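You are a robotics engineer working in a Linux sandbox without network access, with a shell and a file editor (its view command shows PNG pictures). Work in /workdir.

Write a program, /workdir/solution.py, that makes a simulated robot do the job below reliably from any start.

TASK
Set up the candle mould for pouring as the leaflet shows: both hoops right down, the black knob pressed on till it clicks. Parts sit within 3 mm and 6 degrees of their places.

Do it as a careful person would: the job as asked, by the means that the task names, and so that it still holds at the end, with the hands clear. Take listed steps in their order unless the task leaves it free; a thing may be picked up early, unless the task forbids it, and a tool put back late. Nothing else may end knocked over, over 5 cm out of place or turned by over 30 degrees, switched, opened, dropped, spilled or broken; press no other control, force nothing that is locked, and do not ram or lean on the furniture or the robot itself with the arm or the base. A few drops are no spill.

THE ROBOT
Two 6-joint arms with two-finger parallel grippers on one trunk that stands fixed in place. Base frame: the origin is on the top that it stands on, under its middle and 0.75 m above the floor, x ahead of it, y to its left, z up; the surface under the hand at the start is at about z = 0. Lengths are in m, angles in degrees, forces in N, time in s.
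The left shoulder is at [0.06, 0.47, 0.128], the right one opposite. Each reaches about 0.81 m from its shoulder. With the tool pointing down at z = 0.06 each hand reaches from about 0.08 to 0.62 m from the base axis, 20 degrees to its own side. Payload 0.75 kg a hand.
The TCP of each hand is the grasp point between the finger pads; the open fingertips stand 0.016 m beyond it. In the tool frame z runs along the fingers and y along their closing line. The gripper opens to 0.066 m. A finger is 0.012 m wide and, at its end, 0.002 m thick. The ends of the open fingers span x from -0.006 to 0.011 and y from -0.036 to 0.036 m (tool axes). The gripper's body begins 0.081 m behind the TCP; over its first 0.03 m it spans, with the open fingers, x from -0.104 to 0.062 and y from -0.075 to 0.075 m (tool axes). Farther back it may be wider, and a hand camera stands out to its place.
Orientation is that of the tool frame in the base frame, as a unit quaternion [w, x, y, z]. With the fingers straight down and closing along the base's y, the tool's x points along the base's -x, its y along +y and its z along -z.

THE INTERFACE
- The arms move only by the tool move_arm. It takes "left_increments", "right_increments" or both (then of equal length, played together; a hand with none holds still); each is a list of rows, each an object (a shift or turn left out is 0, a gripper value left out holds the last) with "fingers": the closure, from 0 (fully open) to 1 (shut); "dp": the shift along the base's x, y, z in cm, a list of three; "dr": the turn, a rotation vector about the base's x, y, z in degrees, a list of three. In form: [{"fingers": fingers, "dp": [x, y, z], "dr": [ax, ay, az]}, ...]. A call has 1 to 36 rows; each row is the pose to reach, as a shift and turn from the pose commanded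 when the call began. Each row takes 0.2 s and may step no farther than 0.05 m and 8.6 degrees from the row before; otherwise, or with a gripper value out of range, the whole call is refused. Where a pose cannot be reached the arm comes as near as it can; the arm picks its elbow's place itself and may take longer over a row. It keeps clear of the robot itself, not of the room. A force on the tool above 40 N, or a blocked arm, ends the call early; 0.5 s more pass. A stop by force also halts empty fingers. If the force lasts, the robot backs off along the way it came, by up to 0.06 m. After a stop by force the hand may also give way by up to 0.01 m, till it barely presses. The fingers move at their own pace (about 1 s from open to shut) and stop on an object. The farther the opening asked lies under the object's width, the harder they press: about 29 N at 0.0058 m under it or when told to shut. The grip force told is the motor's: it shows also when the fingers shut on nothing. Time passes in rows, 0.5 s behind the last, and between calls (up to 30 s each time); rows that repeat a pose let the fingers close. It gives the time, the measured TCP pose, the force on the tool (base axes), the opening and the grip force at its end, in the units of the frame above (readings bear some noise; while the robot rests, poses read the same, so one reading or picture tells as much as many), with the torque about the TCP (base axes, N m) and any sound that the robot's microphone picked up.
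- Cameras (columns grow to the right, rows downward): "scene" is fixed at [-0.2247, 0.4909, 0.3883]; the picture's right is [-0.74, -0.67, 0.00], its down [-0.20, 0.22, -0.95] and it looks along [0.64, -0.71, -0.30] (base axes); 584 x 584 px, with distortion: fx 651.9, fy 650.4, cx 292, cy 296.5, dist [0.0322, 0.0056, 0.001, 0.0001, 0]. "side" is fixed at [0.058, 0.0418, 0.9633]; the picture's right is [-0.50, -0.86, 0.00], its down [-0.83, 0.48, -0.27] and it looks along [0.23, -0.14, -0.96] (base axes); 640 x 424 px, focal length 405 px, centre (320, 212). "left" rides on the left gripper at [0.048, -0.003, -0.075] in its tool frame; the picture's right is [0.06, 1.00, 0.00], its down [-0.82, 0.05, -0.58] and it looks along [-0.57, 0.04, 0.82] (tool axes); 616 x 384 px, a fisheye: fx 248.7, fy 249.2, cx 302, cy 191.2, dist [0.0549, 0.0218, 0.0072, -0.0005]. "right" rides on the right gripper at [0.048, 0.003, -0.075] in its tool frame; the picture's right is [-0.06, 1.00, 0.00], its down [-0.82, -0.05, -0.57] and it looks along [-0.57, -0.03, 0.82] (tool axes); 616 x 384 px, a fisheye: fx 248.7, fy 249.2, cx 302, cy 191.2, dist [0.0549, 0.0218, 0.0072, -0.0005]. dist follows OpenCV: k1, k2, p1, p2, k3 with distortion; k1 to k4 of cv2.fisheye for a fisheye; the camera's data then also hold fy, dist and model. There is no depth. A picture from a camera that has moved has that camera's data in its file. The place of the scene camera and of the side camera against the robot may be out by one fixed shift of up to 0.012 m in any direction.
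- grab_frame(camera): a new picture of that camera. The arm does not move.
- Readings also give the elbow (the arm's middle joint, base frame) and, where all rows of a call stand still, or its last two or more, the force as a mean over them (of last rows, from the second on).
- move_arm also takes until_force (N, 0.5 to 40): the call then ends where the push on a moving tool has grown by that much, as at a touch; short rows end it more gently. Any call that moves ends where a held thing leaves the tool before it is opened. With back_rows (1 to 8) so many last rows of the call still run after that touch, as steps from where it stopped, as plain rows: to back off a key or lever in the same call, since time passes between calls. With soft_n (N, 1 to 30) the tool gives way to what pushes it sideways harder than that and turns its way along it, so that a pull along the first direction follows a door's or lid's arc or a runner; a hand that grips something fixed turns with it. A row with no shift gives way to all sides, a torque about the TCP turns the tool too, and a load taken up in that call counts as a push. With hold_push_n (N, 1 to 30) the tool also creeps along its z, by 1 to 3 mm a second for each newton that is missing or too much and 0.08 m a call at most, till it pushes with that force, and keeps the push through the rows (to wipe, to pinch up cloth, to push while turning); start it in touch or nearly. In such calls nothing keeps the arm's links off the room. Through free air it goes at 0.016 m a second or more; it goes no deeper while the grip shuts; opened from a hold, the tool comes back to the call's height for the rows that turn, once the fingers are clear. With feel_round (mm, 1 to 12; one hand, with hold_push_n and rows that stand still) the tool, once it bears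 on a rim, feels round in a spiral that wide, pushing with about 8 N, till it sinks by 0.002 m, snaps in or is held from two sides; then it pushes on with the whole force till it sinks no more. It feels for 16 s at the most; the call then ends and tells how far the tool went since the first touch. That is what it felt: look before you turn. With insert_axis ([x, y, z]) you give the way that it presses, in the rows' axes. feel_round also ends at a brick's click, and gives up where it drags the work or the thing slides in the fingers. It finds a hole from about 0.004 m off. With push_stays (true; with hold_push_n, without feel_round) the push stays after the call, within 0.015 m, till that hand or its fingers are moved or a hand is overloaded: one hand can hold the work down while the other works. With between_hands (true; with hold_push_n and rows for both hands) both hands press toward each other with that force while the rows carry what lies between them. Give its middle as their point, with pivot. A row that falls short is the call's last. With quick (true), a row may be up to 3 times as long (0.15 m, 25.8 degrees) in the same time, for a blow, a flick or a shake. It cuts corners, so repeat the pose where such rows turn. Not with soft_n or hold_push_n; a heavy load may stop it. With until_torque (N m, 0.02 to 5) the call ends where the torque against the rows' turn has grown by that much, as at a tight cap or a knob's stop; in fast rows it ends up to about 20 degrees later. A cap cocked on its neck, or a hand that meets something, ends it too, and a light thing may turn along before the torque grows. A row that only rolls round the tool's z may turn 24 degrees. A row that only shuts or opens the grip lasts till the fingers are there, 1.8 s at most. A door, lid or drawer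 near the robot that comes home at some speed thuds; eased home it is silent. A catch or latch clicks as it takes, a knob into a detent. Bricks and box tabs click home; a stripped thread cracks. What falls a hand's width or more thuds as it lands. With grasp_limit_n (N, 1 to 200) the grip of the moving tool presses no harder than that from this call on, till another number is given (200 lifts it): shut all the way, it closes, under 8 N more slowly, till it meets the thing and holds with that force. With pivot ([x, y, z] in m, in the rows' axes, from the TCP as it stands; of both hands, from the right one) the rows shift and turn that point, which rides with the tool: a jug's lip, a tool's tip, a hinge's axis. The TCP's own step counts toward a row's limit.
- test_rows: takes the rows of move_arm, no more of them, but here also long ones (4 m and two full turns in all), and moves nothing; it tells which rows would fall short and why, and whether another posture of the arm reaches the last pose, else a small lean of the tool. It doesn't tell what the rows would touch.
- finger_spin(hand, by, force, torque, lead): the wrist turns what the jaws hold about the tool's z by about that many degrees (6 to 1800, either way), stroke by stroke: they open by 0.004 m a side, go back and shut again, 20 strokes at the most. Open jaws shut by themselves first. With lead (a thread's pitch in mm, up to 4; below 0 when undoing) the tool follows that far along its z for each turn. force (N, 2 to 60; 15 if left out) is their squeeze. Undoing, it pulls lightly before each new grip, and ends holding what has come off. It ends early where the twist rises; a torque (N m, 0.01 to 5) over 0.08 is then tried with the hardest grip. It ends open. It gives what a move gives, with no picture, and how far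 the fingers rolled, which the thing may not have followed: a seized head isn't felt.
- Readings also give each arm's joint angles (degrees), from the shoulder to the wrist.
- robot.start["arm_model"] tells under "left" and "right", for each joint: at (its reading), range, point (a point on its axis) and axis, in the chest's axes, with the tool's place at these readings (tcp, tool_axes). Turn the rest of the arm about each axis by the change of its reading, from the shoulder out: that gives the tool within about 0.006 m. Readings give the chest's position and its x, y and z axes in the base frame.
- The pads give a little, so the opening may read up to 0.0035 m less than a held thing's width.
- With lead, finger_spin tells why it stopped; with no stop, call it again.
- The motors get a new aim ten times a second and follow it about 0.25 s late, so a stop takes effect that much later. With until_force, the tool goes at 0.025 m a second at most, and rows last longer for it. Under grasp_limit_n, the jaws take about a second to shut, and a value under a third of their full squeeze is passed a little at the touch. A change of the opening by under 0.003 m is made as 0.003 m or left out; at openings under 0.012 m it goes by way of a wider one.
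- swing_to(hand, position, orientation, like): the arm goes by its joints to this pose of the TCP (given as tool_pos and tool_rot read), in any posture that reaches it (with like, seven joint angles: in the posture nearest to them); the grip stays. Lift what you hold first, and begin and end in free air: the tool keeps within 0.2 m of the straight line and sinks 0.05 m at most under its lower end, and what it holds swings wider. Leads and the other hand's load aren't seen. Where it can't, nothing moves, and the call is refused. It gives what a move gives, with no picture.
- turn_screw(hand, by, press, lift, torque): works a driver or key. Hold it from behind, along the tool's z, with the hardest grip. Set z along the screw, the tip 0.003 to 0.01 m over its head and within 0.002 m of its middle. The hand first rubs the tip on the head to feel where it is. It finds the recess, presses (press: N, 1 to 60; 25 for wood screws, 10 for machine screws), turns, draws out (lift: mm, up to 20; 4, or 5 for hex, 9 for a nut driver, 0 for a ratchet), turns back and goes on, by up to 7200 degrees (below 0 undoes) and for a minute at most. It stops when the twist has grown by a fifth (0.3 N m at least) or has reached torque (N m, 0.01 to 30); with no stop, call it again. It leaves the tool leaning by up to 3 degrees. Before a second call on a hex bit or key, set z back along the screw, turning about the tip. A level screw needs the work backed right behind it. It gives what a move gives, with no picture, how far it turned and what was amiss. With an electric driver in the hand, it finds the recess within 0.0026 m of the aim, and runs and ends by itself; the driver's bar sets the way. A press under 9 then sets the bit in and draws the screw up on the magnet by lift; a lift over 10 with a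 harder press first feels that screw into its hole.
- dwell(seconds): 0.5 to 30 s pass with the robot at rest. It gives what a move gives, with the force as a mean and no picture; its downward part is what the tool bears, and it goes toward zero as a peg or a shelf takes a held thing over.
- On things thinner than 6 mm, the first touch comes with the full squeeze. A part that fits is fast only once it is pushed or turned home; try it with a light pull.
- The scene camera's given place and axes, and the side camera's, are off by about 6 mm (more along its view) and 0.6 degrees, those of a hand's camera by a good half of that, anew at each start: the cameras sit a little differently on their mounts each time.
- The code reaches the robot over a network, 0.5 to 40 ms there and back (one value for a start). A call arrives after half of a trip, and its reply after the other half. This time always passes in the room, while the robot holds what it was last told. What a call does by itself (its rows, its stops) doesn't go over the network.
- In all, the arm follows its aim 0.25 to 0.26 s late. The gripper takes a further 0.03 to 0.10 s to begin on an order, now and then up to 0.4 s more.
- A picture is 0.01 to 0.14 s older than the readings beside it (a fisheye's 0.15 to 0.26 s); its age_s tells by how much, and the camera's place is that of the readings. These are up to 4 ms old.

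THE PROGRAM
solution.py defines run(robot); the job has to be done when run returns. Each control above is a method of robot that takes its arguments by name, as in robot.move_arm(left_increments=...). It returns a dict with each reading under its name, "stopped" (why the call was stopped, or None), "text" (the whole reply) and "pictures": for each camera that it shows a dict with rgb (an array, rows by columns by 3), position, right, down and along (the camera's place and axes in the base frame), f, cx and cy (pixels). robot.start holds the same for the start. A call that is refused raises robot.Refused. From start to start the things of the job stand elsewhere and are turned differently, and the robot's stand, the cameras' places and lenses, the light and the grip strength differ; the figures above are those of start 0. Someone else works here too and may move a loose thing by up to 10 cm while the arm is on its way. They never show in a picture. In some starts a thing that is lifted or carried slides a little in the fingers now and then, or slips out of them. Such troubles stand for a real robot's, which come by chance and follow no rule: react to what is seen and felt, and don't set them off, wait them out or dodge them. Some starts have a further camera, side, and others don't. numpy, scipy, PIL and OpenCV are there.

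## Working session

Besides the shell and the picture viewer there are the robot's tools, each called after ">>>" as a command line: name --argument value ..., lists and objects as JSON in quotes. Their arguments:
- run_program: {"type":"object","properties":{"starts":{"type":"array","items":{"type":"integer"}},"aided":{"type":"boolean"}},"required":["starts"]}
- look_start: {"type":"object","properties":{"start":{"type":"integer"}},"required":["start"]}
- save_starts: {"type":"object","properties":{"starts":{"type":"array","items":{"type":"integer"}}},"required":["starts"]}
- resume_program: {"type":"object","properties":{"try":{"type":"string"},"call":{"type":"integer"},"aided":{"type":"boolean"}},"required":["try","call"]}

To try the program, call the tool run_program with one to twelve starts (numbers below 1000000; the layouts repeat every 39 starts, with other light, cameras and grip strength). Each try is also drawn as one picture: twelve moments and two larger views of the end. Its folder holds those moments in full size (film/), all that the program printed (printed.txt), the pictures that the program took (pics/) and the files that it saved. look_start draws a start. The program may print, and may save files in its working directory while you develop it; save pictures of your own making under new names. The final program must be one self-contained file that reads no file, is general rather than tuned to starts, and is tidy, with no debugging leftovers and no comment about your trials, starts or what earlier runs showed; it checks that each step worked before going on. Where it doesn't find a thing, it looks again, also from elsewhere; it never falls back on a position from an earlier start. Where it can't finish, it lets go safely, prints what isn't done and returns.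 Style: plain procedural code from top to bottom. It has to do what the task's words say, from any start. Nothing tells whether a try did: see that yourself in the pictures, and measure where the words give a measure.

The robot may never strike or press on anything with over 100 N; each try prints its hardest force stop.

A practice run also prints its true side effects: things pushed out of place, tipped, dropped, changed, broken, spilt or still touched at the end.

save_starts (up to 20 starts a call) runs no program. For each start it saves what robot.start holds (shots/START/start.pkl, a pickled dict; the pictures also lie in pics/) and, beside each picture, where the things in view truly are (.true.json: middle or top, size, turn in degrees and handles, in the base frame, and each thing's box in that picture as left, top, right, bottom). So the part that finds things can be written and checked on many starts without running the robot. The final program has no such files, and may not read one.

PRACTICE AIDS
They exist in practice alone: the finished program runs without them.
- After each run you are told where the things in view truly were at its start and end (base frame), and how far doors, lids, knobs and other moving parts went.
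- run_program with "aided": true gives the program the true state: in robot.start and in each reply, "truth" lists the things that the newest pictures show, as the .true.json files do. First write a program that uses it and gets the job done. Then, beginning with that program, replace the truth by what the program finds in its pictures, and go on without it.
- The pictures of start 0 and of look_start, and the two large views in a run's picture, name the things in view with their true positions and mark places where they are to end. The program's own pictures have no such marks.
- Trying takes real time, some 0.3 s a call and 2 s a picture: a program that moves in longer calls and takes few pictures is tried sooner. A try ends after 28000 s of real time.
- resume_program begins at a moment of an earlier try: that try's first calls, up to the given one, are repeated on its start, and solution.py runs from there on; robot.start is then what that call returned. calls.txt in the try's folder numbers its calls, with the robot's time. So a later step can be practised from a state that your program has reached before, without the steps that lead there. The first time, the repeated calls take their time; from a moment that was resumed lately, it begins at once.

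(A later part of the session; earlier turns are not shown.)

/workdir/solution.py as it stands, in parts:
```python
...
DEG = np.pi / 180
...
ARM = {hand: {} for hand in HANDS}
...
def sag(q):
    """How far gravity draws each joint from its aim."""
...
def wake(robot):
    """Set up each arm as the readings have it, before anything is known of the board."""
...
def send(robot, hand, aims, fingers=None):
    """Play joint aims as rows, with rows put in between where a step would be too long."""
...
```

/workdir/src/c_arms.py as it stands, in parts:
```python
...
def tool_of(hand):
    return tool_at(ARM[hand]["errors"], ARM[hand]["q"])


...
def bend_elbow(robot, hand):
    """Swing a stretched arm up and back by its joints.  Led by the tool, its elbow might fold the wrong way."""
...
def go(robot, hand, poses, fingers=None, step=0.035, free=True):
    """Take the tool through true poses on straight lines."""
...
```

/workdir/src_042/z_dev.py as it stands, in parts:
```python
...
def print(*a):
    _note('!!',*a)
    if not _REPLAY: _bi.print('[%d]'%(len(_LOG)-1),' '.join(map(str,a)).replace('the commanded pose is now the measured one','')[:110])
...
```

>>> run_program --starts '[429,479,26]' --aided true

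```text
start 429: the program crashed; ended at 15 s after 7 calls; force stops 0; side effects: none; picture: runs/049_start429/film.png
truly, at the start (base frame, m): wick pin middle [0.486, -0.127, 0.087], turned 5.0 degrees; mould half middle [0.293, 0.003, 0.059], turned -43.0 degrees; mould half middle [0.254, 0.129, 0.059], turned -46.0 degrees; large hoop middle [0.222, -0.214, 0.017], turned 58.0 degrees; small hoop middle [0.319, -0.229, 0.017], turned 72.0 degrees; pouring collar middle [0.499, -0.246, 0.023], turned 115.0 degrees; centring bar middle [0.448, -0.342, 0.016], turned -111.0 degrees; wick knob middle [0.396, 0.182, 0.02], turned 13.0 degrees; mould base middle [0.365, -0.115, 0.022], turned -90.0 degrees; mould kit board middle [0.385, -0.115, 0.011], turned -90.0 degrees; mould leaflet middle [0.669, -0.105, 0.133], turned -91.0 degrees
truly, at the end (base frame, m): wick pin middle [0.486, -0.127, 0.087], turned 5.0 degrees; mould half middle [0.293, 0.003, 0.059], turned -43.0 degrees; mould half middle [0.254, 0.129, 0.059], turned -46.0 degrees; large hoop middle [0.222, -0.214, 0.017], turned 58.0 degrees; small hoop middle [0.319, -0.229, 0.017], turned 72.0 degrees; pouring collar middle [0.499, -0.246, 0.023], turned 115.0 degrees; centring bar middle [0.448, -0.342, 0.016], turned -111.0 degrees; wick knob middle [0.396, 0.182, 0.02], turned 13.0 degrees; mould base middle [0.365, -0.115, 0.022], turned -90.0 degrees; mould kit board middle [0.385, -0.115, 0.011], turned -90.0 degrees; mould leaflet middle [0.669, -0.105, 0.133], turned -91.0 degrees
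start [ 0.287 -0.006  0.219] [64.4, 50.2, 0.0, 11.2, 0.1, 120.0, 64.0] [ 0.287 -0.004  0.23 ]
bent [0.282 0.006 0.236] [64.4, 52.7, 0.0, 2.1, 0.2, 126.8, 64.0] [0.26  0.051 0.248]
held [0.283 0.003 0.23 ] [64.4, 51.7, 0.0, 5.4, 0.2, 125.0, 64.0] [0.28  0.008 0.249]
Traceback (most recent call last):
  File "solution.py", line 1962, in run
    park(robot, "left")
    ~~~~^^^^^^^^^^^^^^^
  File "solution.py", line 866, in park
    go(robot, hand, [robot_pose(hand, *PARK[hand])])
    ~~^^^^^^^^^^^^^^^^^^^^^^^^^^^^^^^^^^^^^^^^^^^^^^
  File "solution.py", line 846, in go
    return drive(robot, hand, path[1:], fingers, free)
  File "solution.py", line 814, in drive
    trace("drive", hand, path[-1], arm["q"], way, reply)
    ^^^^^
NameError: name 'trace' is not defined. Did you mean: 'travel'? Or did you forget to import 'trace'?

start 479: the program crashed; ended at 10 s after 6 calls; force stops 0; side effects: none; picture: runs/049_start479/film.png
truly, at the start (base frame, m): wick pin middle [0.397, 0.05, 0.087], turned -178.0 degrees; mould half middle [0.291, -0.01, 0.059], turned -176.0 degrees; mould half middle [0.238, 0.154, 0.059], turned -34.0 degrees; large hoop middle [0.302, -0.303, 0.017], turned 92.0 degrees; small hoop middle [0.293, -0.393, 0.017], turned 88.0 degrees; pouring collar middle [0.479, -0.105, 0.023], turned -24.0 degrees; centring bar middle [0.448, -0.398, 0.016], turned -32.0 degrees; wick knob middle [0.389, 0.172, 0.02], turned 162.0 degrees; mould base middle [0.365, -0.115, 0.022], turned -90.0 degrees; mould kit board middle [0.385, -0.115, 0.011], turned -90.0 degrees; mould leaflet middle [0.67, -0.115, 0.133], turned -90.0 degrees
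truly, at the end (base frame, m): wick pin middle [0.397, 0.05, 0.087], turned -178.0 degrees; mould half middle [0.291, -0.01, 0.059], turned -176.0 degrees; mould half middle [0.238, 0.154, 0.059], turned -34.0 degrees; large hoop middle [0.302, -0.303, 0.017], turned 92.0 degrees; small hoop middle [0.293, -0.393, 0.017], turned 88.0 degrees; pouring collar middle [0.479, -0.105, 0.023], turned -24.0 degrees; centring bar middle [0.448, -0.398, 0.016], turned -32.0 degrees; wick knob middle [0.389, 0.172, 0.02], turned 162.0 degrees; tea towel middle [0.422, 0.5, 0.003], its own corners [[0.536, 0.667, 0.001], [0.531, 0.665, 0.003], [0.532, 0.658, 0.004], [0.532, 0.654, 0.006]], 26% lying open; mould base middle [0.365, -0.115, 0.022], turned -90.0 degrees; mould kit board middle [0.385, -0.115, 0.011], turned -90.0 degrees
start [0.351 0.031 0.218] [56.4, 48.6, 0.0, 14.4, 0.2, 118.5, 56.0] [0.35  0.032 0.23 ]
bent [0.32  0.079 0.231] [56.3, 25.1, 0.0, 54.1, 0.2, 102.7, 55.8] [0.317 0.081 0.246]
held [0.32  0.079 0.231] [56.3, 25.1, 0.0, 54.1, 0.2, 102.8, 55.8] [0.32  0.08  0.243]
Traceback (most recent call last):
  File "solution.py", line 1962, in run
    park(robot, "left")
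    ~~~~^^^^^^^^^^^^^^^
  File "solution.py", line 866, in park
    go(robot, hand, [robot_pose(hand, *PARK[hand])])
    ~~^^^^^^^^^^^^^^^^^^^^^^^^^^^^^^^^^^^^^^^^^^^^^^
  File "solution.py", line 846, in go
    return drive(robot, hand, path[1:], fingers, free)
  File "solution.py", line 814, in drive
    trace("drive", hand, path[-1], arm["q"], way, reply)
    ^^^^^
NameError: name 'trace' is not defined. Did you mean: 'travel'? Or did you forget to import 'trace'?

start 26: the program crashed; ended at 10 s after 6 calls; force stops 0; side effects: none; picture: runs/049_start26/film.png
truly, at the start (base frame, m): wick pin middle [0.516, 0.001, 0.087], turned -110.0 degrees; mould half middle [0.276, -0.022, 0.059], turned 122.0 degrees; mould half middle [0.271, 0.037, 0.059], turned -154.0 degrees; large hoop middle [0.225, -0.25, 0.017], turned 162.0 degrees; small hoop middle [0.235, -0.34, 0.017], turned 88.0 degrees; pouring collar middle [0.463, -0.26, 0.023], turned 66.0 degrees; centring bar middle [0.458, -0.358, 0.016], turned -40.0 degrees; wick knob middle [0.444, 0.189, 0.02], turned 149.0 degrees; mould base middle [0.365, -0.115, 0.022], turned -90.0 degrees; mould kit board middle [0.385, -0.115, 0.011], turned -90.0 degrees; mould leaflet middle [0.668, -0.148, 0.133], turned -90.0 degrees
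truly, at the end (base frame, m): wick pin middle [0.516, 0.001, 0.087], turned -110.0 degrees; mould half middle [0.276, -0.022, 0.059], turned 122.0 degrees; mould half middle [0.271, 0.037, 0.059], turned -154.0 degrees; large hoop middle [0.225, -0.25, 0.017], turned 162.0 degrees; small hoop middle [0.235, -0.34, 0.017], turned 88.0 degrees; pouring collar middle [0.463, -0.26, 0.023], turned 66.0 degrees; centring bar middle [0.458, -0.358, 0.016], turned -40.0 degrees; wick knob middle [0.444, 0.189, 0.02], turned 149.0 degrees; tea towel middle [0.422, 0.5, 0.003], its own corners [[0.536, 0.667, 0.001], [0.531, 0.665, 0.003], [0.532, 0.658, 0.004], [0.532, 0.654, 0.006]], 26% lying open; mould base middle [0.365, -0.115, 0.022], turned -90.0 degrees; mould kit board middle [0.385, -0.115, 0.011], turned -90.0 degrees; mould leaflet middle [0.668, -0.148, 0.133], turned -90.0 degrees
start [0.352 0.031 0.219] [56.4, 48.7, 0.0, 13.9, 0.0, 118.5, 55.9] [0.351 0.032 0.231]
bent [0.32  0.079 0.231] [56.4, 24.9, 0.0, 54.4, 0.1, 102.3, 56.1] [0.319 0.082 0.247]
held [0.319 0.079 0.23 ] [56.4, 24.9, 0.0, 54.5, 0.1, 102.4, 56.1] [0.319 0.079 0.243]
Traceback (most recent call last):
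  File "solution.py", line 1962, in run
    park(robot, "left")
    ~~~~^^^^^^^^^^^^^^^
  File "solution.py", line 866, in park
    go(robot, hand, [robot_pose(hand, *PARK[hand])])
    ~~^^^^^^^^^^^^^^^^^^^^^^^^^^^^^^^^^^^^^^^^^^^^^^
  File "solution.py", line 846, in go
    return drive(robot, hand, path[1:], fingers, free)
  File "solution.py", line 814, in drive
    trace("drive", hand, path[-1], arm["q"], way, reply)
    ^^^^^
NameError: name 'trace' is not defined. Did you mean: 'travel'? Or did you forget to import 'trace'?
```

```bash
cd /workdir; cat src/[a-w]_*.py > solution.py; cat >> solution.py <<'PY'


def trace(*a):
    pass


def run(robot):
    arm = ARM["left"]

    def play(tag, legs):
        aims, q = [], legs[0]
        for b in legs[1:]:
            n = int(np.abs(b - q).max() / (1.5 * DEG)) + 1
            aims += [q + t * (b - q) for t in np.arange(1, n + 1) / n]
            q = b
        r = send(robot, "left", [a - sag(a) for a in aims + [q, q]])
        print(tag, np.round(r["left_tool_pos"], 3), np.round(r["left_joint angles"])[[1, 3, 5]], "want", np.round(q[[1, 2, 4]] / DEG), (r["stopped"] or "")[:30])

    def post(e, w):
        return np.array([q0[0], q0[1] - 0.495 * (e * DEG - q0[2]) - 3 * DEG, e * DEG, q0[3], w * DEG, q0[5]])

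    wake(robot)
    q0 = arm["q"].copy()
    play("first", [q0, q0 + np.array([0, -6, 12, 0, 4, 0]) * DEG])
    for e in (10, 6, 3):
        for dw in (0.0, 0.4, 1.0, 2.0):
            play("  stretch", [arm["q"], post(11.7, 118)])
            play("  wrong", [arm["q"], post(e, 118 - 2.0 * (11.7 - e))])
            q = arm["q"]
            d = 22 * DEG - q[2]
            goal = q + d * np.array([0, -0.495, 1, 0, dw, 0])
            goal[4] = min(goal[4], 124 * DEG)
            play(f"e{e} dw{dw}", [q, goal])
PY
```

```text
(no output)
```

```bash
cd /workdir; ls; ls src; wc -l src/*; cat build.sh final.sh; tail -80 solution.py
```

```text
__pycache__
build.sh
dev
final.sh
mkresume.sh
pics
runs
shots
solution.py
src
src_016
src_018
src_019
src_020
src_022
src_025
src_028
src_032
src_042
start0
a_shapes.py
b_vision.py
c_arms.py
d_find.py
e_plan.py
f_do.py
x_run.py
x_survey.py
z_dev.py
  260 src/a_shapes.py
  270 src/b_vision.py
  390 src/c_arms.py
  229 src/d_find.py
  362 src/e_plan.py
  438 src/f_do.py
   41 src/x_run.py
    4 src/x_survey.py
   52 src/z_dev.py
 2046 total
#!/bin/bash
cd /workdir; cat src/[a-w]_*.py src/${1:-x_run}.py src/z_dev.py > solution.py
#!/bin/bash
cd /workdir; python3 - <<'PY'
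import glob,re
parts=[open(f).read().strip('\n') for f in sorted(glob.glob('src/[a-w]_*.py'))+['src/x_run.py']]
s='\n\n\n'.join(parts)+'\n'
s=re.sub(r'^ +trace\(.*\)\n','',s,flags=re.M)
open('solution.py','w').write(s)
PY
            if not gripping(hand, part):
                LAST_SEEN[part["name"]], arm["holds"] = middle(part) * [1, 1, 0], None
                if at_mould:
                    PARTS[part["name"]] = dict(part, p=part["p"] * UP, R=rz(yaw_for(part)), guessed=True)
            elif at_mould and lowest_point(part) < SEATS[part["name"]]["clear"] * MM - 0.005:
                rise = SEATS[part["name"]]["clear"] * MM - lowest_point(part)
                go(robot, hand, [raised(tool_of(hand), rise)], step=0.01, free=False)
        if not arm["holds"] and tool_of(hand)["p"][2] < 0.2:
            set_fingers(robot, hand, min(FULL_OPENING, arm["opening"] + 0.006))
            withdraw(robot, hand)


def install(robot, name):
    """Get one part into its place, whatever state it is in.  True once it is seen there, or felt there thrice."""
    felt, sought, troubled = 0, 0, False
    for _ in range(24):
        trace("mark", name)
        try:
            if troubled:
                troubled = False
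                recover(robot)
            hand = next((hand for hand in HANDS if ARM[hand]["holds"]), None)
            if hand:
                held = ARM[hand]["holds"]
                cost, yaw = seat_plan(hand, held["name"], held, obstacles())
                if held["name"] != name or cost > DETOUR[held["kind"]]:
                    put_down(robot, hand, name)
                else:
                    seat_part(robot, hand, name, yaw)
            elif name not in PARTS:
                if not search(robot, name, sought):
                    if sought == 2:
                        raise LookupError("it is nowhere to be seen")
                    print(f"{name}: it isn't on the board; it may have fallen onto the mould")
                    PARTS[name], sought = dict(in_place(name), guessed=True), sought + 1
            elif not on_mould(PARTS[name]):
                take(robot, first_to_take(name))
            elif judge(robot, name) or felt == 3:
                return True
            elif name == "bar" and bar_is_down():
                felt += square_bar(robot)
            else:
                felt += ease_down(robot, name)
        except RuntimeError as trouble:
            print(f"{name}: {trouble}")
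            troubled = True
    return False


def trace(*a):
    pass


def run(robot):
    arm = ARM["left"]

    def play(tag, legs):
        aims, q = [], legs[0]
        for b in legs[1:]:
            n = int(np.abs(b - q).max() / (1.5 * DEG)) + 1
            aims += [q + t * (b - q) for t in np.arange(1, n + 1) / n]
            q = b
        r = send(robot, "left", [a - sag(a) for a in aims + [q, q]])
        print(tag, np.round(r["left_tool_pos"], 3), np.round(r["left_joint angles"])[[1, 3, 5]], "want", np.round(q[[1, 2, 4]] / DEG), (r["stopped"] or "")[:30])

    def post(e, w):
        return np.array([q0[0], q0[1] - 0.495 * (e * DEG - q0[2]) - 3 * DEG, e * DEG, q0[3], w * DEG, q0[5]])

    wake(robot)
    q0 = arm["q"].copy()
    play("first", [q0, q0 + np.array([0, -6, 12, 0, 4, 0]) * DEG])
    for e in (10, 6, 3):
        for dw in (0.0, 0.4, 1.0, 2.0):
            play("  stretch", [arm["q"], post(11.7, 118)])
            play("  wrong", [arm["q"], post(e, 118 - 2.0 * (11.7 - e))])
            q = arm["q"]
            d = 22 * DEG - q[2]
            goal = q + d * np.array([0, -0.495, 1, 0, dw, 0])
            goal[4] = min(goal[4], 124 * DEG)
            play(f"e{e} dw{dw}", [q, goal])
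```

```bash
cd /workdir; cat src/c_arms.py
```

```text
# ---------------------------------------------------------------- the arms

HANDS = ("left", "right")
SHOULDER = {"left": np.array([0.06, 0.47, 0.128]), "right": np.array([0.06, -0.47, 0.128])}
JOINT_SIGN = {"left": np.array([-1, 1, 1, -1, 1, -1]), "right": np.ones(6)}
UPPER_ARM, FOREARM, WRIST_TO_TCP = np.array([0.05955, 0, 0.3]), 0.3, 0.1997
WRIST_TO_TOOL = np.array([[0, 0, 1.0], [0, 1, 0], [-1, 0, 0]])
LOWEST, HIGHEST = np.array([-120, -95, 18, -165, 8, -168]) * DEG, np.array([120, 66, 172, 165, 122, 168]) * DEG
FULL_OPENING = 0.066
TRUNK_GAP = 0.08

ARM = {hand: {} for hand in HANDS}
SCENE = {}
PARTS = {}
LAST_SEEN = {}


def chain(q):
    """The tool's pose seen from the shoulder, with each joint's axis and a point on it."""
    waist = rz(q[0])
    upper = waist @ ry(q[1])
    fore = upper @ ry(q[2] - np.pi / 2)
    rolled = fore @ rx(q[3])
    hand = rolled @ ry(q[4]) @ rx(q[5])
    elbow = upper @ UPPER_ARM
    wrist = elbow + FOREARM * fore[:, 0]
    return dict(p=wrist + WRIST_TO_TCP * hand[:, 0], R=hand @ WRIST_TO_TOOL,
                axes=np.array([UP, waist[:, 1], waist[:, 1], fore[:, 0], rolled[:, 1], hand[:, 0]]),
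                points=np.array([0 * UP, 0 * UP, elbow, wrist, wrist, wrist]))


def jacobian(links, point):
    """How the joints turn (first three rows) and shift a point that rides with the tool."""
    return np.c_[links["axes"], np.cross(links["axes"], point - links["points"])].T


def joints_for(p, R):
    """The joint angles for a tool pose seen from the shoulder; None where it is out of reach."""
    wrist = p - WRIST_TO_TCP * R[:, 2]
    d, upper = norm(wrist), norm(UPPER_ARM)
    if not 0.05 < d < upper + FOREARM:
        return None
    rise = np.arctan2(wrist[2], norm(wrist[:2])) + np.arccos((upper ** 2 + d * d - FOREARM ** 2) / (2 * upper * d))
    bend = np.arccos((upper ** 2 + FOREARM ** 2 - d * d) / (2 * upper * FOREARM))
    waist = np.arctan2(wrist[1], wrist[0])
    shoulder = np.pi / 2 - rise - np.arctan2(UPPER_ARM[0], UPPER_ARM[2])
    elbow = 1.5 * np.pi - shoulder - rise - bend
    M = (rz(waist) @ ry(shoulder + elbow - np.pi / 2)).T @ R @ WRIST_TO_TOOL.T
    return np.array([waist, shoulder, elbow, np.arctan2(M[1, 0], -M[2, 0]),
                     np.arccos(np.clip(M[0, 0], -1, 1)), np.arctan2(M[0, 1], M[0, 2])])


def upright(yaw, tilt=0.0):
    """Fingers down and the camera looking along yaw; tilt swings the fingers that way too."""
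    return rz(yaw) @ ry(-tilt) @ np.diag([-1.0, 1.0, -1.0])


def sag(q):
    """How far gravity draws each joint from its aim."""
    links = chain(q)
    elbow, wrist = links["points"][2:4]
    masses = [(elbow / 2, 0.8, 2), ((elbow + wrist) / 2, 0.75, 3), (wrist + 0.09 * links["R"][:, 2], 0.9, 6)]
    torque = sum(-9.81 * mass * jacobian(links, centre)[5] * (np.arange(6) < n) for centre, mass, n in masses)
    return 0.153 * DEG * torque


def heed(reply):
    """Take up a reply's readings; the joint angles are sharpened with the tool's pose."""
    for hand in HANDS:
        w, x, y, z = reply[hand + "_tool_rot"]
        p, R = reply[hand + "_tool_pos"] - SHOULDER[hand], Rotation.from_quat([x, y, z, w]).as_matrix()
        q = np.delete(reply[hand + "_joint angles"], 2) * DEG * JOINT_SIGN[hand]
        links = chain(q)
        weight = 1 / np.repeat([6e-4, 5e-5, 8e-4], [3, 3, 6])
        A = np.vstack([jacobian(links, links["p"]), np.eye(6)]) * weight[:, None]
        b = np.r_[rotvec(R @ links["R"].T), p - links["p"], np.zeros(6)] * weight
        ARM[hand].update(q=q + np.linalg.lstsq(A, b, rcond=None)[0], opening=reply[hand + "_opening"])
    SCENE["heard"] += reply["text"].partition("heard:")[2].split("\n")[0]
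    return reply


def wake(robot):
    """Set up each arm as the readings have it, before anything is known of the board."""
    PARTS.clear()
    LAST_SEEN.clear()
    SCENE.update(board=body(BOARD), base=body(BASE), heard="")
    heed(robot.start)
    for hand in HANDS:
        arm, picture, model = ARM[hand], robot.start["pictures"][hand], robot.start["arm_model"][hand]
        tool = dict(p=np.array(robot.start[hand + "_tool_pos"]), R=np.array(model["tool_axes"]).T)
        mount = relative(tool, dict(p=picture["position"], R=picture_axes(picture)))
        arm.update(mount=dict(p=mount["p"], R=turn(rotvec(mount["R"]))), holds=None, shots=[], lens=lens_of(picture),
                   errors=no_errors(hand), aim=chain(arm["q"] - 0.8 * sag(arm["q"])), bias=np.zeros(6),
                   friction=np.array([0.27, 0.2, 0.25, 0.08, 0.1, 0.33]) * DEG, balked=[])


def lens_of(picture):
    return dict(focal=np.array([picture["f"], picture["fy"]]), centre=np.array([picture["cx"], picture["cy"]]),
                dist=picture["dist"], size=np.array(picture["rgb"].shape[1::-1]))


def picture_axes(picture):
    return np.array([picture["right"], picture["down"], picture["along"]], float).T


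def no_errors(hand):
    """An arm's errors are six joint offsets, its shoulder's place, and its camera's turn and shift on the mount."""
    return np.r_[np.zeros(6), SHOULDER[hand], np.zeros(6)]


def tool_at(errors, q):
    links = chain(q + errors[:6])
    return dict(p=links["p"] + errors[6:9], R=links["R"])


def tool_of(hand):
    return tool_at(ARM[hand]["errors"], ARM[hand]["q"])


def camera_at(arm, errors, q):
    mount = dict(p=arm["mount"]["p"] + errors[12:], R=turn(errors[9:12]) @ arm["mount"]["R"])
    return carried(tool_at(errors, q), mount)


def camera_jacobian(arm, q):
    errors = arm["errors"]
    links, J = chain(q + errors[:6]), np.zeros((6, 15))
    J[:, :6] = jacobian(links, camera_at(arm, errors, q)["p"] - errors[6:9])
    J[3:, 6:9] = np.eye(3)
    J[:, 9:] = np.kron(np.eye(2), links["R"])
    return J


def pose_camera(cam, errors):
    """Set the picture's pose, and that of the fingers in it, by the arm's errors."""
    cam.update(camera_at(ARM[cam["hand"]], errors, cam["q"]))
    cam["tool"] = tool_at(errors, cam["q"])
    cam["fingers"] = [relative(cam, f) for f in finger_bodies(cam["tool"], cam["opening"])]
    return cam


def photograph(robot, hand):
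    arm, picture = ARM[hand], robot.grab_frame(camera=hand)["pictures"][hand]
    img = blur(picture["rgb"], 0.6)
    cam = dict(lens_of(picture), hand=hand, q=arm["q"], opening=arm["opening"], img=img, green=greenness(img))
    return pose_camera(cam, arm["errors"])


def calibrate(arm):
    """Fit the arm's errors to its pictures of the board; those taken near its present pose count most."""
    here = chain(arm["shots"][-1]["q"])
    for _ in range(3):
        H = arm["prior_info"].copy()
        g = H @ (arm["prior"] - arm["errors"])
        for shot in arm["shots"]:
            there, cam = chain(shot["q"]), camera_at(arm, arm["errors"], shot["q"])
            far = min(3, norm(there["p"] - here["p"]) / 0.05 + norm(rotvec(there["R"] @ here["R"].T)))
            info = np.linalg.inv(shot["cov"] + spread(0.04, 0.2) * (1 + far) ** 2)
            miss = np.r_[rotvec(shot["R"] @ cam["R"].T), shot["p"] - cam["p"]]
            if len(arm["shots"]) > 3 and shot is not arm["shots"][-1]:
                info /= 1 + miss @ info @ miss / 25
            J = camera_jacobian(arm, shot["q"])
            H += J.T @ info @ J
            g += J.T @ info @ miss
        arm["errors"] = arm["errors"] + np.linalg.solve(H, g)
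    arm["cov"] = np.linalg.inv(H)


def things(cam=None, without=None):
    """The loose parts as last seen; a held one rides with the tool of the picture, if it is that hand's."""
    out = [part for name, part in PARTS.items() if name != without]
    for hand, arm in ARM.items():
        if arm["holds"] and arm["holds"]["name"] != without:
            out.append(carried(cam["tool"] if cam and cam["hand"] == hand else tool_of(hand), arm["holds"]))
    return out


def register(cam, guess=None):
    """Match the board in a picture and learn the arm's errors from it.  True if it matched."""
    arm = ARM[cam["hand"]]
    pose_camera(cam, arm["errors"])
    J = camera_jacobian(arm, cam["q"])
    cov = 9 * J @ arm["cov"] @ J.T + spread(0.3, 1.5)
    doubt = np.sqrt(np.trace(cov[:3, :3])) / DEG
    board = start = body(BOARD + BASE)
    if doubt > 6:
        start = best_turn(cam, board, cam["p"]) if guess is None else best_turn(cam, body(BOARD + BASE, guess), guess)
    stages = (COARSE if doubt > 2 else NEAR if doubt > 1 else []) + FINE
    found = refine([cam], start, things(cam), cov, stages, local(start, cam["p"]), start)
    if found["fit"] < 0.45 and doubt <= 2:
        doubt = 3
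        found = refine([cam], board, things(cam), spread(doubt, 15), WIDE + COARSE + NEAR + FINE, cam["p"])
    trace("register", cam, found, doubt)
    if found["fit"] < 0.45 or found["support"] < (120 if doubt > 2 else 30):
        return False
    arm["shots"].append(dict(relative(found, dict(p=cam["p"], R=cam["R"])), q=cam["q"], cov=found["cov"]))
    calibrate(arm)
    pose_camera(cam, arm["errors"])
    return True


def look(robot, hand):
    cam = photograph(robot, hand)
    register(cam)
    return cam


# ---------------------------------------------------------------- moving

def meets_trunk(hand, p, R):
    """Whether the forearm comes too near the trunk's post for a tool pose seen from the shoulder."""
    wrist, post = (p - WRIST_TO_TCP * R[:, 2])[:2], -SHOULDER[hand][:2]
    return norm(post - wrist * np.clip(post @ wrist / (wrist @ wrist), 0, 1)) < TRUNK_GAP


def joints_to(hand, pose):
    """The joint readings at which the tool truly has this pose; None where it can't."""
    errors = ARM[hand]["errors"]
    p = pose["p"] - errors[6:9]
    q = joints_for(p, pose["R"])
    if q is None or q[2] < LOWEST[2] or meets_trunk(hand, p, pose["R"]):
        return None
    q = wrap(q - errors[:6])
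    return q if (q >= LOWEST).all() and (q <= HIGHEST).all() else None


def joint_path(hand, q0, q1, step):
    """Rows from one posture to another, the TCP on a straight line, gentle at both ends."""
    errors = ARM[hand]["errors"][:6]
    a, b = chain(q0 + errors), chain(q1 + errors)
    swing = max(np.abs(q1 - q0).max(), norm(rotvec(b["R"] @ a["R"].T)))
    n = int(np.ceil(1.3 * max(norm(b["p"] - a["p"]) / step, swing / (5 * DEG)) + 0.5))
    path = []
    for t in np.arange(1, n + 1) / n:
        t = 0.5 * t + 0.25 * (1 - np.cos(np.pi * t))
        between = q0 + t * (q1 - q0) + errors
        q = joints_for(a["p"] + t * (b["p"] - a["p"]), chain(between)["R"])
        path.append((between if q is None else between + wrap(q - between)) - errors)
    return path


def send(robot, hand, aims, fingers=None):
    """Play joint aims as rows, with rows put in between where a step would be too long."""
    arm, poses = ARM[hand], []
    for q in aims:
        last, new = poses[-1] if poses else arm["aim"], chain(q)
        swing = rotvec(new["R"] @ last["R"].T)
        n = int(max(norm(new["p"] - last["p"]) / 0.048, norm(swing) / (8.3 * DEG))) + 1
        poses += [dict(p=last["p"] + t * (new["p"] - last["p"]), R=turn(t * swing) @ last["R"])
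                  for t in np.arange(1, n + 1) / n]
    for i in range(0, len(poses), 36):
        rows = [dict(dp=(100 * (pose["p"] - arm["aim"]["p"])).tolist(),
                     dr=(rotvec(pose["R"] @ arm["aim"]["R"].T) / DEG).tolist()) for pose in poses[i:i + 36]]
        if fingers is not None:
            rows = [dict(row, fingers=float(fingers)) for row in rows]
        try:
            reply = heed(robot.move_arm(**{hand + "_increments": rows}))
        except robot.Refused as refusal:
            raise RuntimeError(f"a move was refused: {refusal}") from refusal
        arm["aim"] = poses[i:i + 36][-1]
        if "out of reach" in reply["text"]:
            reply = dict(reply, stopped="a row fell short")
        if reply["stopped"]:
            arm["aim"] = chain(arm["q"] - sag(arm["q"]) + arm["bias"])
            break
    return reply


def drive(robot, hand, path, fingers=None, free=True):
    """Follow joint postures, leading each joint by its sag and friction.  Free moves tune that lead."""
    arm = ARM[hand]
    postures, aims = [arm["q"]] + path, []
    for i, q in enumerate(path):
        way = np.clip((q - postures[max(0, i - 3)]) / (0.15 * DEG), -1, 1)
        droop = sag(q)
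        neutral = q - droop + arm["bias"]
        aims.append(neutral + way * (arm["friction"] + 0.4 * np.abs(droop)))
    reply = send(robot, hand, aims + [aims[-1], aims[-1], neutral], fingers)
    miss = path[-1] - arm["q"]
    if free and not reply["stopped"]:
        miss = np.clip(miss, -0.5 * DEG, 0.5 * DEG) * (np.abs(way) == 1)
        arm["bias"] += 0.12 * miss
        arm["friction"] = np.maximum(0, arm["friction"] + 0.08 * miss * way)
    trace("drive", hand, path[-1], arm["q"], way, reply)
    if "out of reach" in reply["text"]:
        arm["balked"].append(path[-1])
    if reply["stopped"]:
        raise RuntimeError(f"the {hand} arm was stopped: {reply['stopped']}")
    return reply


def bend_elbow(robot, hand):
    """Swing a stretched arm up and back by its joints.  Led by the tool, its elbow might fold the wrong way."""
    arm = ARM[hand]
    q = arm["q"] + (55 * DEG - arm["q"][2]) * np.array([0, -0.6, 1, 0, -0.4, 0])
    aim = chain(q - sag(q))
    try:
        reply = heed(robot.swing_to(hand=hand, position=(aim["p"] + SHOULDER[hand]).tolist(),
                                    orientation=np.roll(Rotation.from_matrix(aim["R"]).as_quat(), 1).tolist(),
                                    like=np.insert(q * JOINT_SIGN[hand] / DEG, 2, 0).tolist()))
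    except robot.Refused as refusal:
        raise RuntimeError(f"a swing was refused: {refusal}") from refusal
    arm["aim"] = chain(arm["q"] - sag(arm["q"])) if reply["stopped"] else aim


def go(robot, hand, poses, fingers=None, step=0.035, free=True):
    """Take the tool through true poses on straight lines."""
    if ARM[hand]["q"][2] < 15 * DEG:
        bend_elbow(robot, hand)
    path = [ARM[hand]["q"]]
    for pose in poses:
        q = joints_to(hand, pose)
        if q is None:
            raise RuntimeError(f"the {hand} hand can't reach {pose['p'].round(3)}")
        path += joint_path(hand, path[-1], q, step)
    return drive(robot, hand, path[1:], fingers, free)


def robot_pose(hand, x, y, z, yaw, tilt):
    """A tool pose given in the robot's own frame, with its angles in degrees."""
    return dict(p=np.array([x, y, z]) - SHOULDER[hand] + ARM[hand]["errors"][6:9], R=upright(yaw * DEG, tilt * DEG))


# ---------------------------------------------------------------- getting to know the board

SURVEY = {"right": [(0.30, -0.19, 0.26, 0, 0), (0.26, -0.13, 0.25, 15, -20), (0.38, -0.15, 0.27, -5, 14),
                    (0.38, -0.38, 0.25, 5, 14), (0.25, -0.33, 0.25, -10, -20), (0.33, -0.28, 0.25, 80, -10)],
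          "left": [(0.31, 0.06, 0.25, -25, 0), (0.23, 0.04, 0.24, -10, -16), (0.25, 0.17, 0.24, 5, -20),
                   (0.38, 0.12, 0.25, 10, 14), (0.33, 0.16, 0.24, -85, -5)]}
SURVEY_SHIFTS = [(0, 0, 0, 0, 0), (0.03, 0, 0.01, 15, 6), (0.02, 0, 0, -15, 10)]
PARK = {"left": (0.30, 0.42, 0.25, -10, 0), "right": (0.30, -0.50, 0.25, 0, 0)}


def park(robot, hand):
    """Take a hand that is high over the board straight out to its side."""
    go(robot, hand, [robot_pose(hand, *PARK[hand])])


def survey_poses(hand, shift):
    poses = [robot_pose(hand, *np.add(pose, shift)) for pose in SURVEY[hand]]
    return [pose for pose in poses if joints_to(hand, pose) is not None]


def survey(robot, hand, shift):
    cams = []
    for pose in survey_poses(hand, shift):
        go(robot, hand, [pose], fingers=0)
        cams.append(photograph(robot, hand))
    park(robot, hand)
    return cams


def learn_arm(hand, cams, base):
    """Calibrate an arm from its survey; base is the base's rough place in the robot's frame.  True if it worked."""
    arm = ARM[hand]
    mount, mount_cov = fit_mount(cams, arm["mount"])
    cov = np.diag(np.r_[np.array([3, 1.5, 1.5, 3, 2, 3]) * DEG, 0.02, 0.02, 0.003, np.zeros(6)] ** 2)
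    cov[9:, 9:] = mount_cov + spread(0.05, 0.1)
    prior = np.r_[np.zeros(6), SHOULDER[hand] - np.r_[base, 0], mount]
    arm.update(prior=prior, prior_info=np.linalg.inv(cov), errors=prior, cov=cov, shots=[])
    spots = [spot_base(pose_camera(cam, prior)) for cam in cams]
    waiting = sorted(range(len(cams)), key=lambda i: -spots[i][1])
    for _ in range(2):
        for i in list(waiting):
            guess = np.r_[spots[i][0], 0] if not arm["shots"] and spots[i][1] > 1 else None
            if register(cams[i], guess):
                waiting.remove(i)
    for cam in cams:
        pose_camera(cam, arm["errors"])
    return len(arm["shots"]) > 2


def get_bearings(robot):
    """Photograph the board with both hands and calibrate both arms on it.  If that fails, look from elsewhere."""
    for shift in SURVEY_SHIFTS:
        try:
            park(robot, "left")
            right, left = survey(robot, "right", shift), survey(robot, "left", shift)
        except RuntimeError as trouble:
            print(f"looking round: {trouble}")
            continue
        base = max((spot_base(cam) for cam in right), key=lambda spot: spot[1])[0]
        if learn_arm("right", right, base):
            if learn_arm("left", left, (SHOULDER["right"] - ARM["right"]["errors"][6:9])[:2]):
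                return right + left
        for hand in HANDS:
            ARM[hand]["errors"] = no_errors(hand)
    raise LookupError("the board is nowhere to be seen")
```

>>> run_program --starts '[429]' --aided true

```text
start 429: the program ran to its end; ended at 93 s after 37 calls; force stops 0; side effects: none; picture: runs/050_start429/film.png
truly, at the start (base frame, m): wick pin middle [0.486, -0.127, 0.087], turned 5.0 degrees; mould half middle [0.293, 0.003, 0.059], turned -43.0 degrees; mould half middle [0.254, 0.129, 0.059], turned -46.0 degrees; large hoop middle [0.222, -0.214, 0.017], turned 58.0 degrees; small hoop middle [0.319, -0.229, 0.017], turned 72.0 degrees; pouring collar middle [0.499, -0.246, 0.023], turned 115.0 degrees; centring bar middle [0.448, -0.342, 0.016], turned -111.0 degrees; wick knob middle [0.396, 0.182, 0.02], turned 13.0 degrees; mould base middle [0.365, -0.115, 0.022], turned -90.0 degrees; mould kit board middle [0.385, -0.115, 0.011], turned -90.0 degrees; mould leaflet middle [0.669, -0.105, 0.133], turned -91.0 degrees
truly, at the end (base frame, m): wick pin middle [0.486, -0.127, 0.087], turned 5.0 degrees; mould half middle [0.293, 0.003, 0.059], turned -43.0 degrees; mould half middle [0.254, 0.129, 0.059], turned -46.0 degrees; large hoop middle [0.222, -0.214, 0.017], turned 58.0 degrees; small hoop middle [0.319, -0.229, 0.017], turned 72.0 degrees; pouring collar middle [0.499, -0.246, 0.023], turned 115.0 degrees; centring bar middle [0.448, -0.342, 0.016], turned -111.0 degrees; wick knob middle [0.396, 0.182, 0.02], turned 13.0 degrees; mould base middle [0.365, -0.115, 0.022], turned -90.0 degrees; mould kit board middle [0.385, -0.115, 0.011], turned -90.0 degrees; mould leaflet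 middle [0.669, -0.105, 0.133], turned -91.0 degrees
ant [ 47.  12. 118.] 
  wrong [ 0.293 -0.018  0.253] [ 47.  11. 114.] want [ 48.  10. 115.] 
e10 dw0.0 [0.284 0.002 0.256] [ 50.   2. 124.] want [ 41.  22. 114.] 
  stretch [ 0.288 -0.007  0.245] [ 47.  11. 118.] want [ 47.  12. 118.] 
  wrong [ 0.293 -0.018  0.254] [ 47.  10. 115.] want [ 48.  10. 115.] 
e10 dw0.4 [0.277 0.014 0.247] [ 49.   7. 127.] want [ 41.  22. 119.] 
  stretch [ 0.288 -0.008  0.242] [ 48.  10. 119.] want [ 47.  12. 118.] 
  wrong [ 0.294 -0.021  0.243] [ 48.  11. 114.] want [ 48.  10. 115.] 
e10 dw1.0 [0.271 0.028 0.238] [ 43.  21. 124.] want [ 42.  22. 124.] 
  stretch [ 0.287 -0.006  0.251] [ 45.  14. 116.] want [ 47.  12. 118.] 
  wrong [ 0.293 -0.018  0.244] [ 44.  19. 110.] want [ 48.  10. 115.] 
e10 dw2.0 [0.282 0.004 0.238] [ 42.  22. 116.] want [ 42.  22. 116.] 
  stretch [ 0.287 -0.006  0.248] [ 44.  17. 115.] want [ 47.  12. 118.] 
  wrong [ 0.307 -0.048  0.259] [ 44.  16. 102.] want [ 50.   6. 107.] 
e6 dw0.0 [ 0.303 -0.039  0.253] [ 42.  22. 101.] want [ 41.  22. 102.] 
  stretch [ 0.287 -0.006  0.25 ] [ 44.  17. 115.] want [ 47.  12. 118.] 
  wrong [ 0.308 -0.05   0.253] [ 45.  15. 102.] want [ 50.   6. 107.] 
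e6 dw0.4 [ 0.299 -0.032  0.242] [ 42.  22. 104.] want [ 42.  22. 105.] 
  stretch [ 0.288 -0.007  0.242] [ 45.  17. 115.] want [ 47.  12. 118.] 
  wrong [ 0.307 -0.049  0.257] [ 44.  17. 101.] want [ 50.   6. 107.] 
e6 dw1.0 [ 0.296 -0.027  0.245] [ 41.  24. 105.] want [ 42.  22. 106.] 
  stretch [ 0.286 -0.004  0.25 ] [ 44.  16. 116.] want [ 47.  12. 118.] 
  wrong [ 0.307 -0.048  0.263] [ 45.  14. 103.] want [ 50.   6. 107.] 
e6 dw2.0 [0.275 0.019 0.247] [ 40.  25. 118.] want [ 41.  22. 120.] 
  stretch [ 0.286 -0.004  0.252] [ 44.  15. 116.] want [ 47.  12. 118.] 
  wrong [ 0.319 -0.072  0.258] [43. 20. 92.] want [ 51.   3. 101.] 
e3 dw0.0 [ 0.319 -0.072  0.252] [43. 22. 91.] want [42. 22. 92.] 
  stretch [ 0.286 -0.005  0.252] [ 45.  15. 117.] want [ 47.  12. 118.] 
  wrong [ 0.318 -0.072  0.259] [43. 20. 92.] want [ 51.   3. 101.] 
e3 dw0.4 [ 0.316 -0.069  0.256] [43. 21. 92.] want [42. 22. 92.] 
  stretch [ 0.288 -0.007  0.242] [ 43.  20. 113.] want [ 47.  12. 118.] 
  wrong [ 0.317 -0.07   0.27 ] [ 51.   2. 101.] want [ 51.   3. 101.] 
e3 dw1.0 [0.273 0.02  0.246] [ 41.  23. 120.] want [ 41.  22. 121.] 
  stretch [ 0.286 -0.004  0.251] [ 45.  15. 117.] want [ 47.  12. 118.] 
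  wrong [ 0.319 -0.072  0.259] [43. 21. 91.] want [ 51.   3. 101.] 
e3 dw2.0 [ 0.314 -0.064  0.253] [42. 23. 93.] want [42. 22. 93.]
```

```bash
cd /workdir; cat runs/050_start429/printed.txt
```

```text
first [0.272 0.027 0.218] [ 45.  23. 124.] want [ 44.  23. 124.] 
  stretch [ 0.287 -0.005  0.244] [ 46.  13. 118.] want [ 47.  12. 118.] 
  wrong [ 0.293 -0.018  0.253] [ 47.  11. 114.] want [ 48.  10. 115.] 
e10 dw0.0 [0.284 0.002 0.256] [ 50.   2. 124.] want [ 41.  22. 114.] 
  stretch [ 0.288 -0.007  0.245] [ 47.  11. 118.] want [ 47.  12. 118.] 
  wrong [ 0.293 -0.018  0.254] [ 47.  10. 115.] want [ 48.  10. 115.] 
e10 dw0.4 [0.277 0.014 0.247] [ 49.   7. 127.] want [ 41.  22. 119.] 
  stretch [ 0.288 -0.008  0.242] [ 48.  10. 119.] want [ 47.  12. 118.] 
  wrong [ 0.294 -0.021  0.243] [ 48.  11. 114.] want [ 48.  10. 115.] 
e10 dw1.0 [0.271 0.028 0.238] [ 43.  21. 124.] want [ 42.  22. 124.] 
  stretch [ 0.287 -0.006  0.251] [ 45.  14. 116.] want [ 47.  12. 118.] 
  wrong [ 0.293 -0.018  0.244] [ 44.  19. 110.] want [ 48.  10. 115.] 
e10 dw2.0 [0.282 0.004 0.238] [ 42.  22. 116.] want [ 42.  22. 116.] 
  stretch [ 0.287 -0.006  0.248] [ 44.  17. 115.] want [ 47.  12. 118.] 
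  wrong [ 0.307 -0.048  0.259] [ 44.  16. 102.] want [ 50.   6. 107.] 
e6 dw0.0 [ 0.303 -0.039  0.253] [ 42.  22. 101.] want [ 41.  22. 102.] 
  stretch [ 0.287 -0.006  0.25 ] [ 44.  17. 115.] want [ 47.  12. 118.] 
  wrong [ 0.308 -0.05   0.253] [ 45.  15. 102.] want [ 50.   6. 107.] 
e6 dw0.4 [ 0.299 -0.032  0.242] [ 42.  22. 104.] want [ 42.  22. 105.] 
  stretch [ 0.288 -0.007  0.242] [ 45.  17. 115.] want [ 47.  12. 118.] 
  wrong [ 0.307 -0.049  0.257] [ 44.  17. 101.] want [ 50.   6. 107.] 
e6 dw1.0 [ 0.296 -0.027  0.245] [ 41.  24. 105.] want [ 42.  22. 106.] 
  stretch [ 0.286 -0.004  0.25 ] [ 44.  16. 116.] want [ 47.  12. 118.] 
  wrong [ 0.307 -0.048  0.263] [ 45.  14. 103.] want [ 50.   6. 107.] 
e6 dw2.0 [0.275 0.019 0.247] [ 40.  25. 118.] want [ 41.  22. 120.] 
  stretch [ 0.286 -0.004  0.252] [ 44.  15. 116.] want [ 47.  12. 118.] 
  wrong [ 0.319 -0.072  0.258] [43. 20. 92.] want [ 51.   3. 101.] 
e3 dw0.0 [ 0.319 -0.072  0.252] [43. 22. 91.] want [42. 22. 92.] 
  stretch [ 0.286 -0.005  0.252] [ 45.  15. 117.] want [ 47.  12. 118.] 
  wrong [ 0.318 -0.072  0.259] [43. 20. 92.] want [ 51.   3. 101.] 
e3 dw0.4 [ 0.316 -0.069  0.256] [43. 21. 92.] want [42. 22. 92.] 
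  stretch [ 0.288 -0.007  0.242] [ 43.  20. 113.] want [ 47.  12. 118.] 
  wrong [ 0.317 -0.07   0.27 ] [ 51.   2. 101.] want [ 51.   3. 101.] 
e3 dw1.0 [0.273 0.02  0.246] [ 41.  23. 120.] want [ 41.  22. 121.] 
  stretch [ 0.286 -0.004  0.251] [ 45.  15. 117.] want [ 47.  12. 118.] 
  wrong [ 0.319 -0.072  0.259] [43. 21. 91.] want [ 51.   3. 101.] 
e3 dw2.0 [ 0.314 -0.064  0.253] [42. 23. 93.] want [42. 22. 93.] 
```

```bash
cd /workdir; cat dev/ed.py; python3 - <<'PY'
import re
p='src/c_arms.py'
s=open(p).read()
a=s.index('def bend_elbow'); b=s.index('def go(robot')
new='''def bend_elbow(robot, hand):
    """Bend a stretched arm.  Its elbow folds the right way only if the wrist has room to bend along with it."""
    arm, wrist_stop = ARM[hand], 124 * DEG
    for room in (0, 22 * DEG, 30 * DEG):
        if arm["q"][2] > 15 * DEG:
            return
        ready = arm["q"].copy()
        ready[4] = min(ready[4], wrist_stop - room)
        bent = ready + (24 * DEG - ready[2]) * np.array([0, -0.5, 1, 0, 1, 0])
        bent[4] = min(bent[4], wrist_stop)
        path = [*np.linspace(arm["q"], ready, 12 if room else 1), *np.linspace(ready, bent, 12), bent, bent]
        send(robot, hand, [q - sag(q) for q in path])


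'''
s=s[:a]+new+s[b:]
s=s.replace('''    if ARM[hand]["q"][2] < 15 * DEG:
        bend_elbow(robot, hand)
    path = [ARM''','''    bend_elbow(robot, hand)
    path = [ARM''')
open(p,'w').write(s)
PY
cat > /tmp/x_elbow.py <<'EOF'


def trace(*a):
    pass


def run(robot):
    arm = ARM["left"]

    def play(tag, legs):
        aims, q = [], legs[0]
        for b in legs[1:]:
            n = int(np.abs(b - q).max() / (1.5 * DEG)) + 1
            aims += [q + t * (b - q) for t in np.arange(1, n + 1) / n]
            q = b
        r = send(robot, "left", [a - sag(a) for a in aims + [q, q]])
        return r

    def show(tag):
        print(tag, np.round(tool_of("left")["p"], 3), np.round(arm["q"] / DEG)[[1, 2, 4]])

    def post(e, w):
        return np.array([q0[0], q0[1] - 0.495 * (e * DEG - q0[2]) - 1 * DEG, e * DEG, q0[3], w * DEG, q0[5]])

    wake(robot)
    q0 = arm["q"].copy()
    show("start")
    bend_elbow(robot, "left")
    show("  bent")
    for k in range(7):
        play("stretch", [arm["q"], post(11.2, 116 + k)])
        play("stretch", [arm["q"], post(11.0, 112 + k), post(11.0, 116 + k)])
        if k % 3:
            q = arm["q"]
            play("wrong", [q, q + (8 if k % 3 == 1 else 20) * DEG * np.array([0, -0.6, 1, 0, -0.4, 0])])
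        show(f"case {k}")
        bend_elbow(robot, "left")
        show("  bent")
EOF
cat src/[a-w]_*.py /tmp/x_elbow.py > solution.py; python3 -c "import solution"
```

```text
def sub(path, a, b, n=1):
    path='/workdir/src/'+path; s=open(path).read(); assert s.count(a)>=1, (path,a); assert n is None or s.count(a)==n, (path,a,s.count(a)); open(path,'w').write(s.replace(a,b))
def fn(path, name, new, upto=None):
    """replace top-level function name (through upto) by new text"""
    import re
    path='/workdir/src/'+path; s=open(path).read(); i=s.index('def '+name+'('); k=s.index('def '+upto+'(') if upto else i
    m=re.search(r'\n\n\n(?=\S)',s[k:]); j=k+m.end() if m else len(s)
    open(path,'w').write(s[:i]+(new.strip('\n')+'\n\n\n' if new.strip() else '')+s[j:])
```

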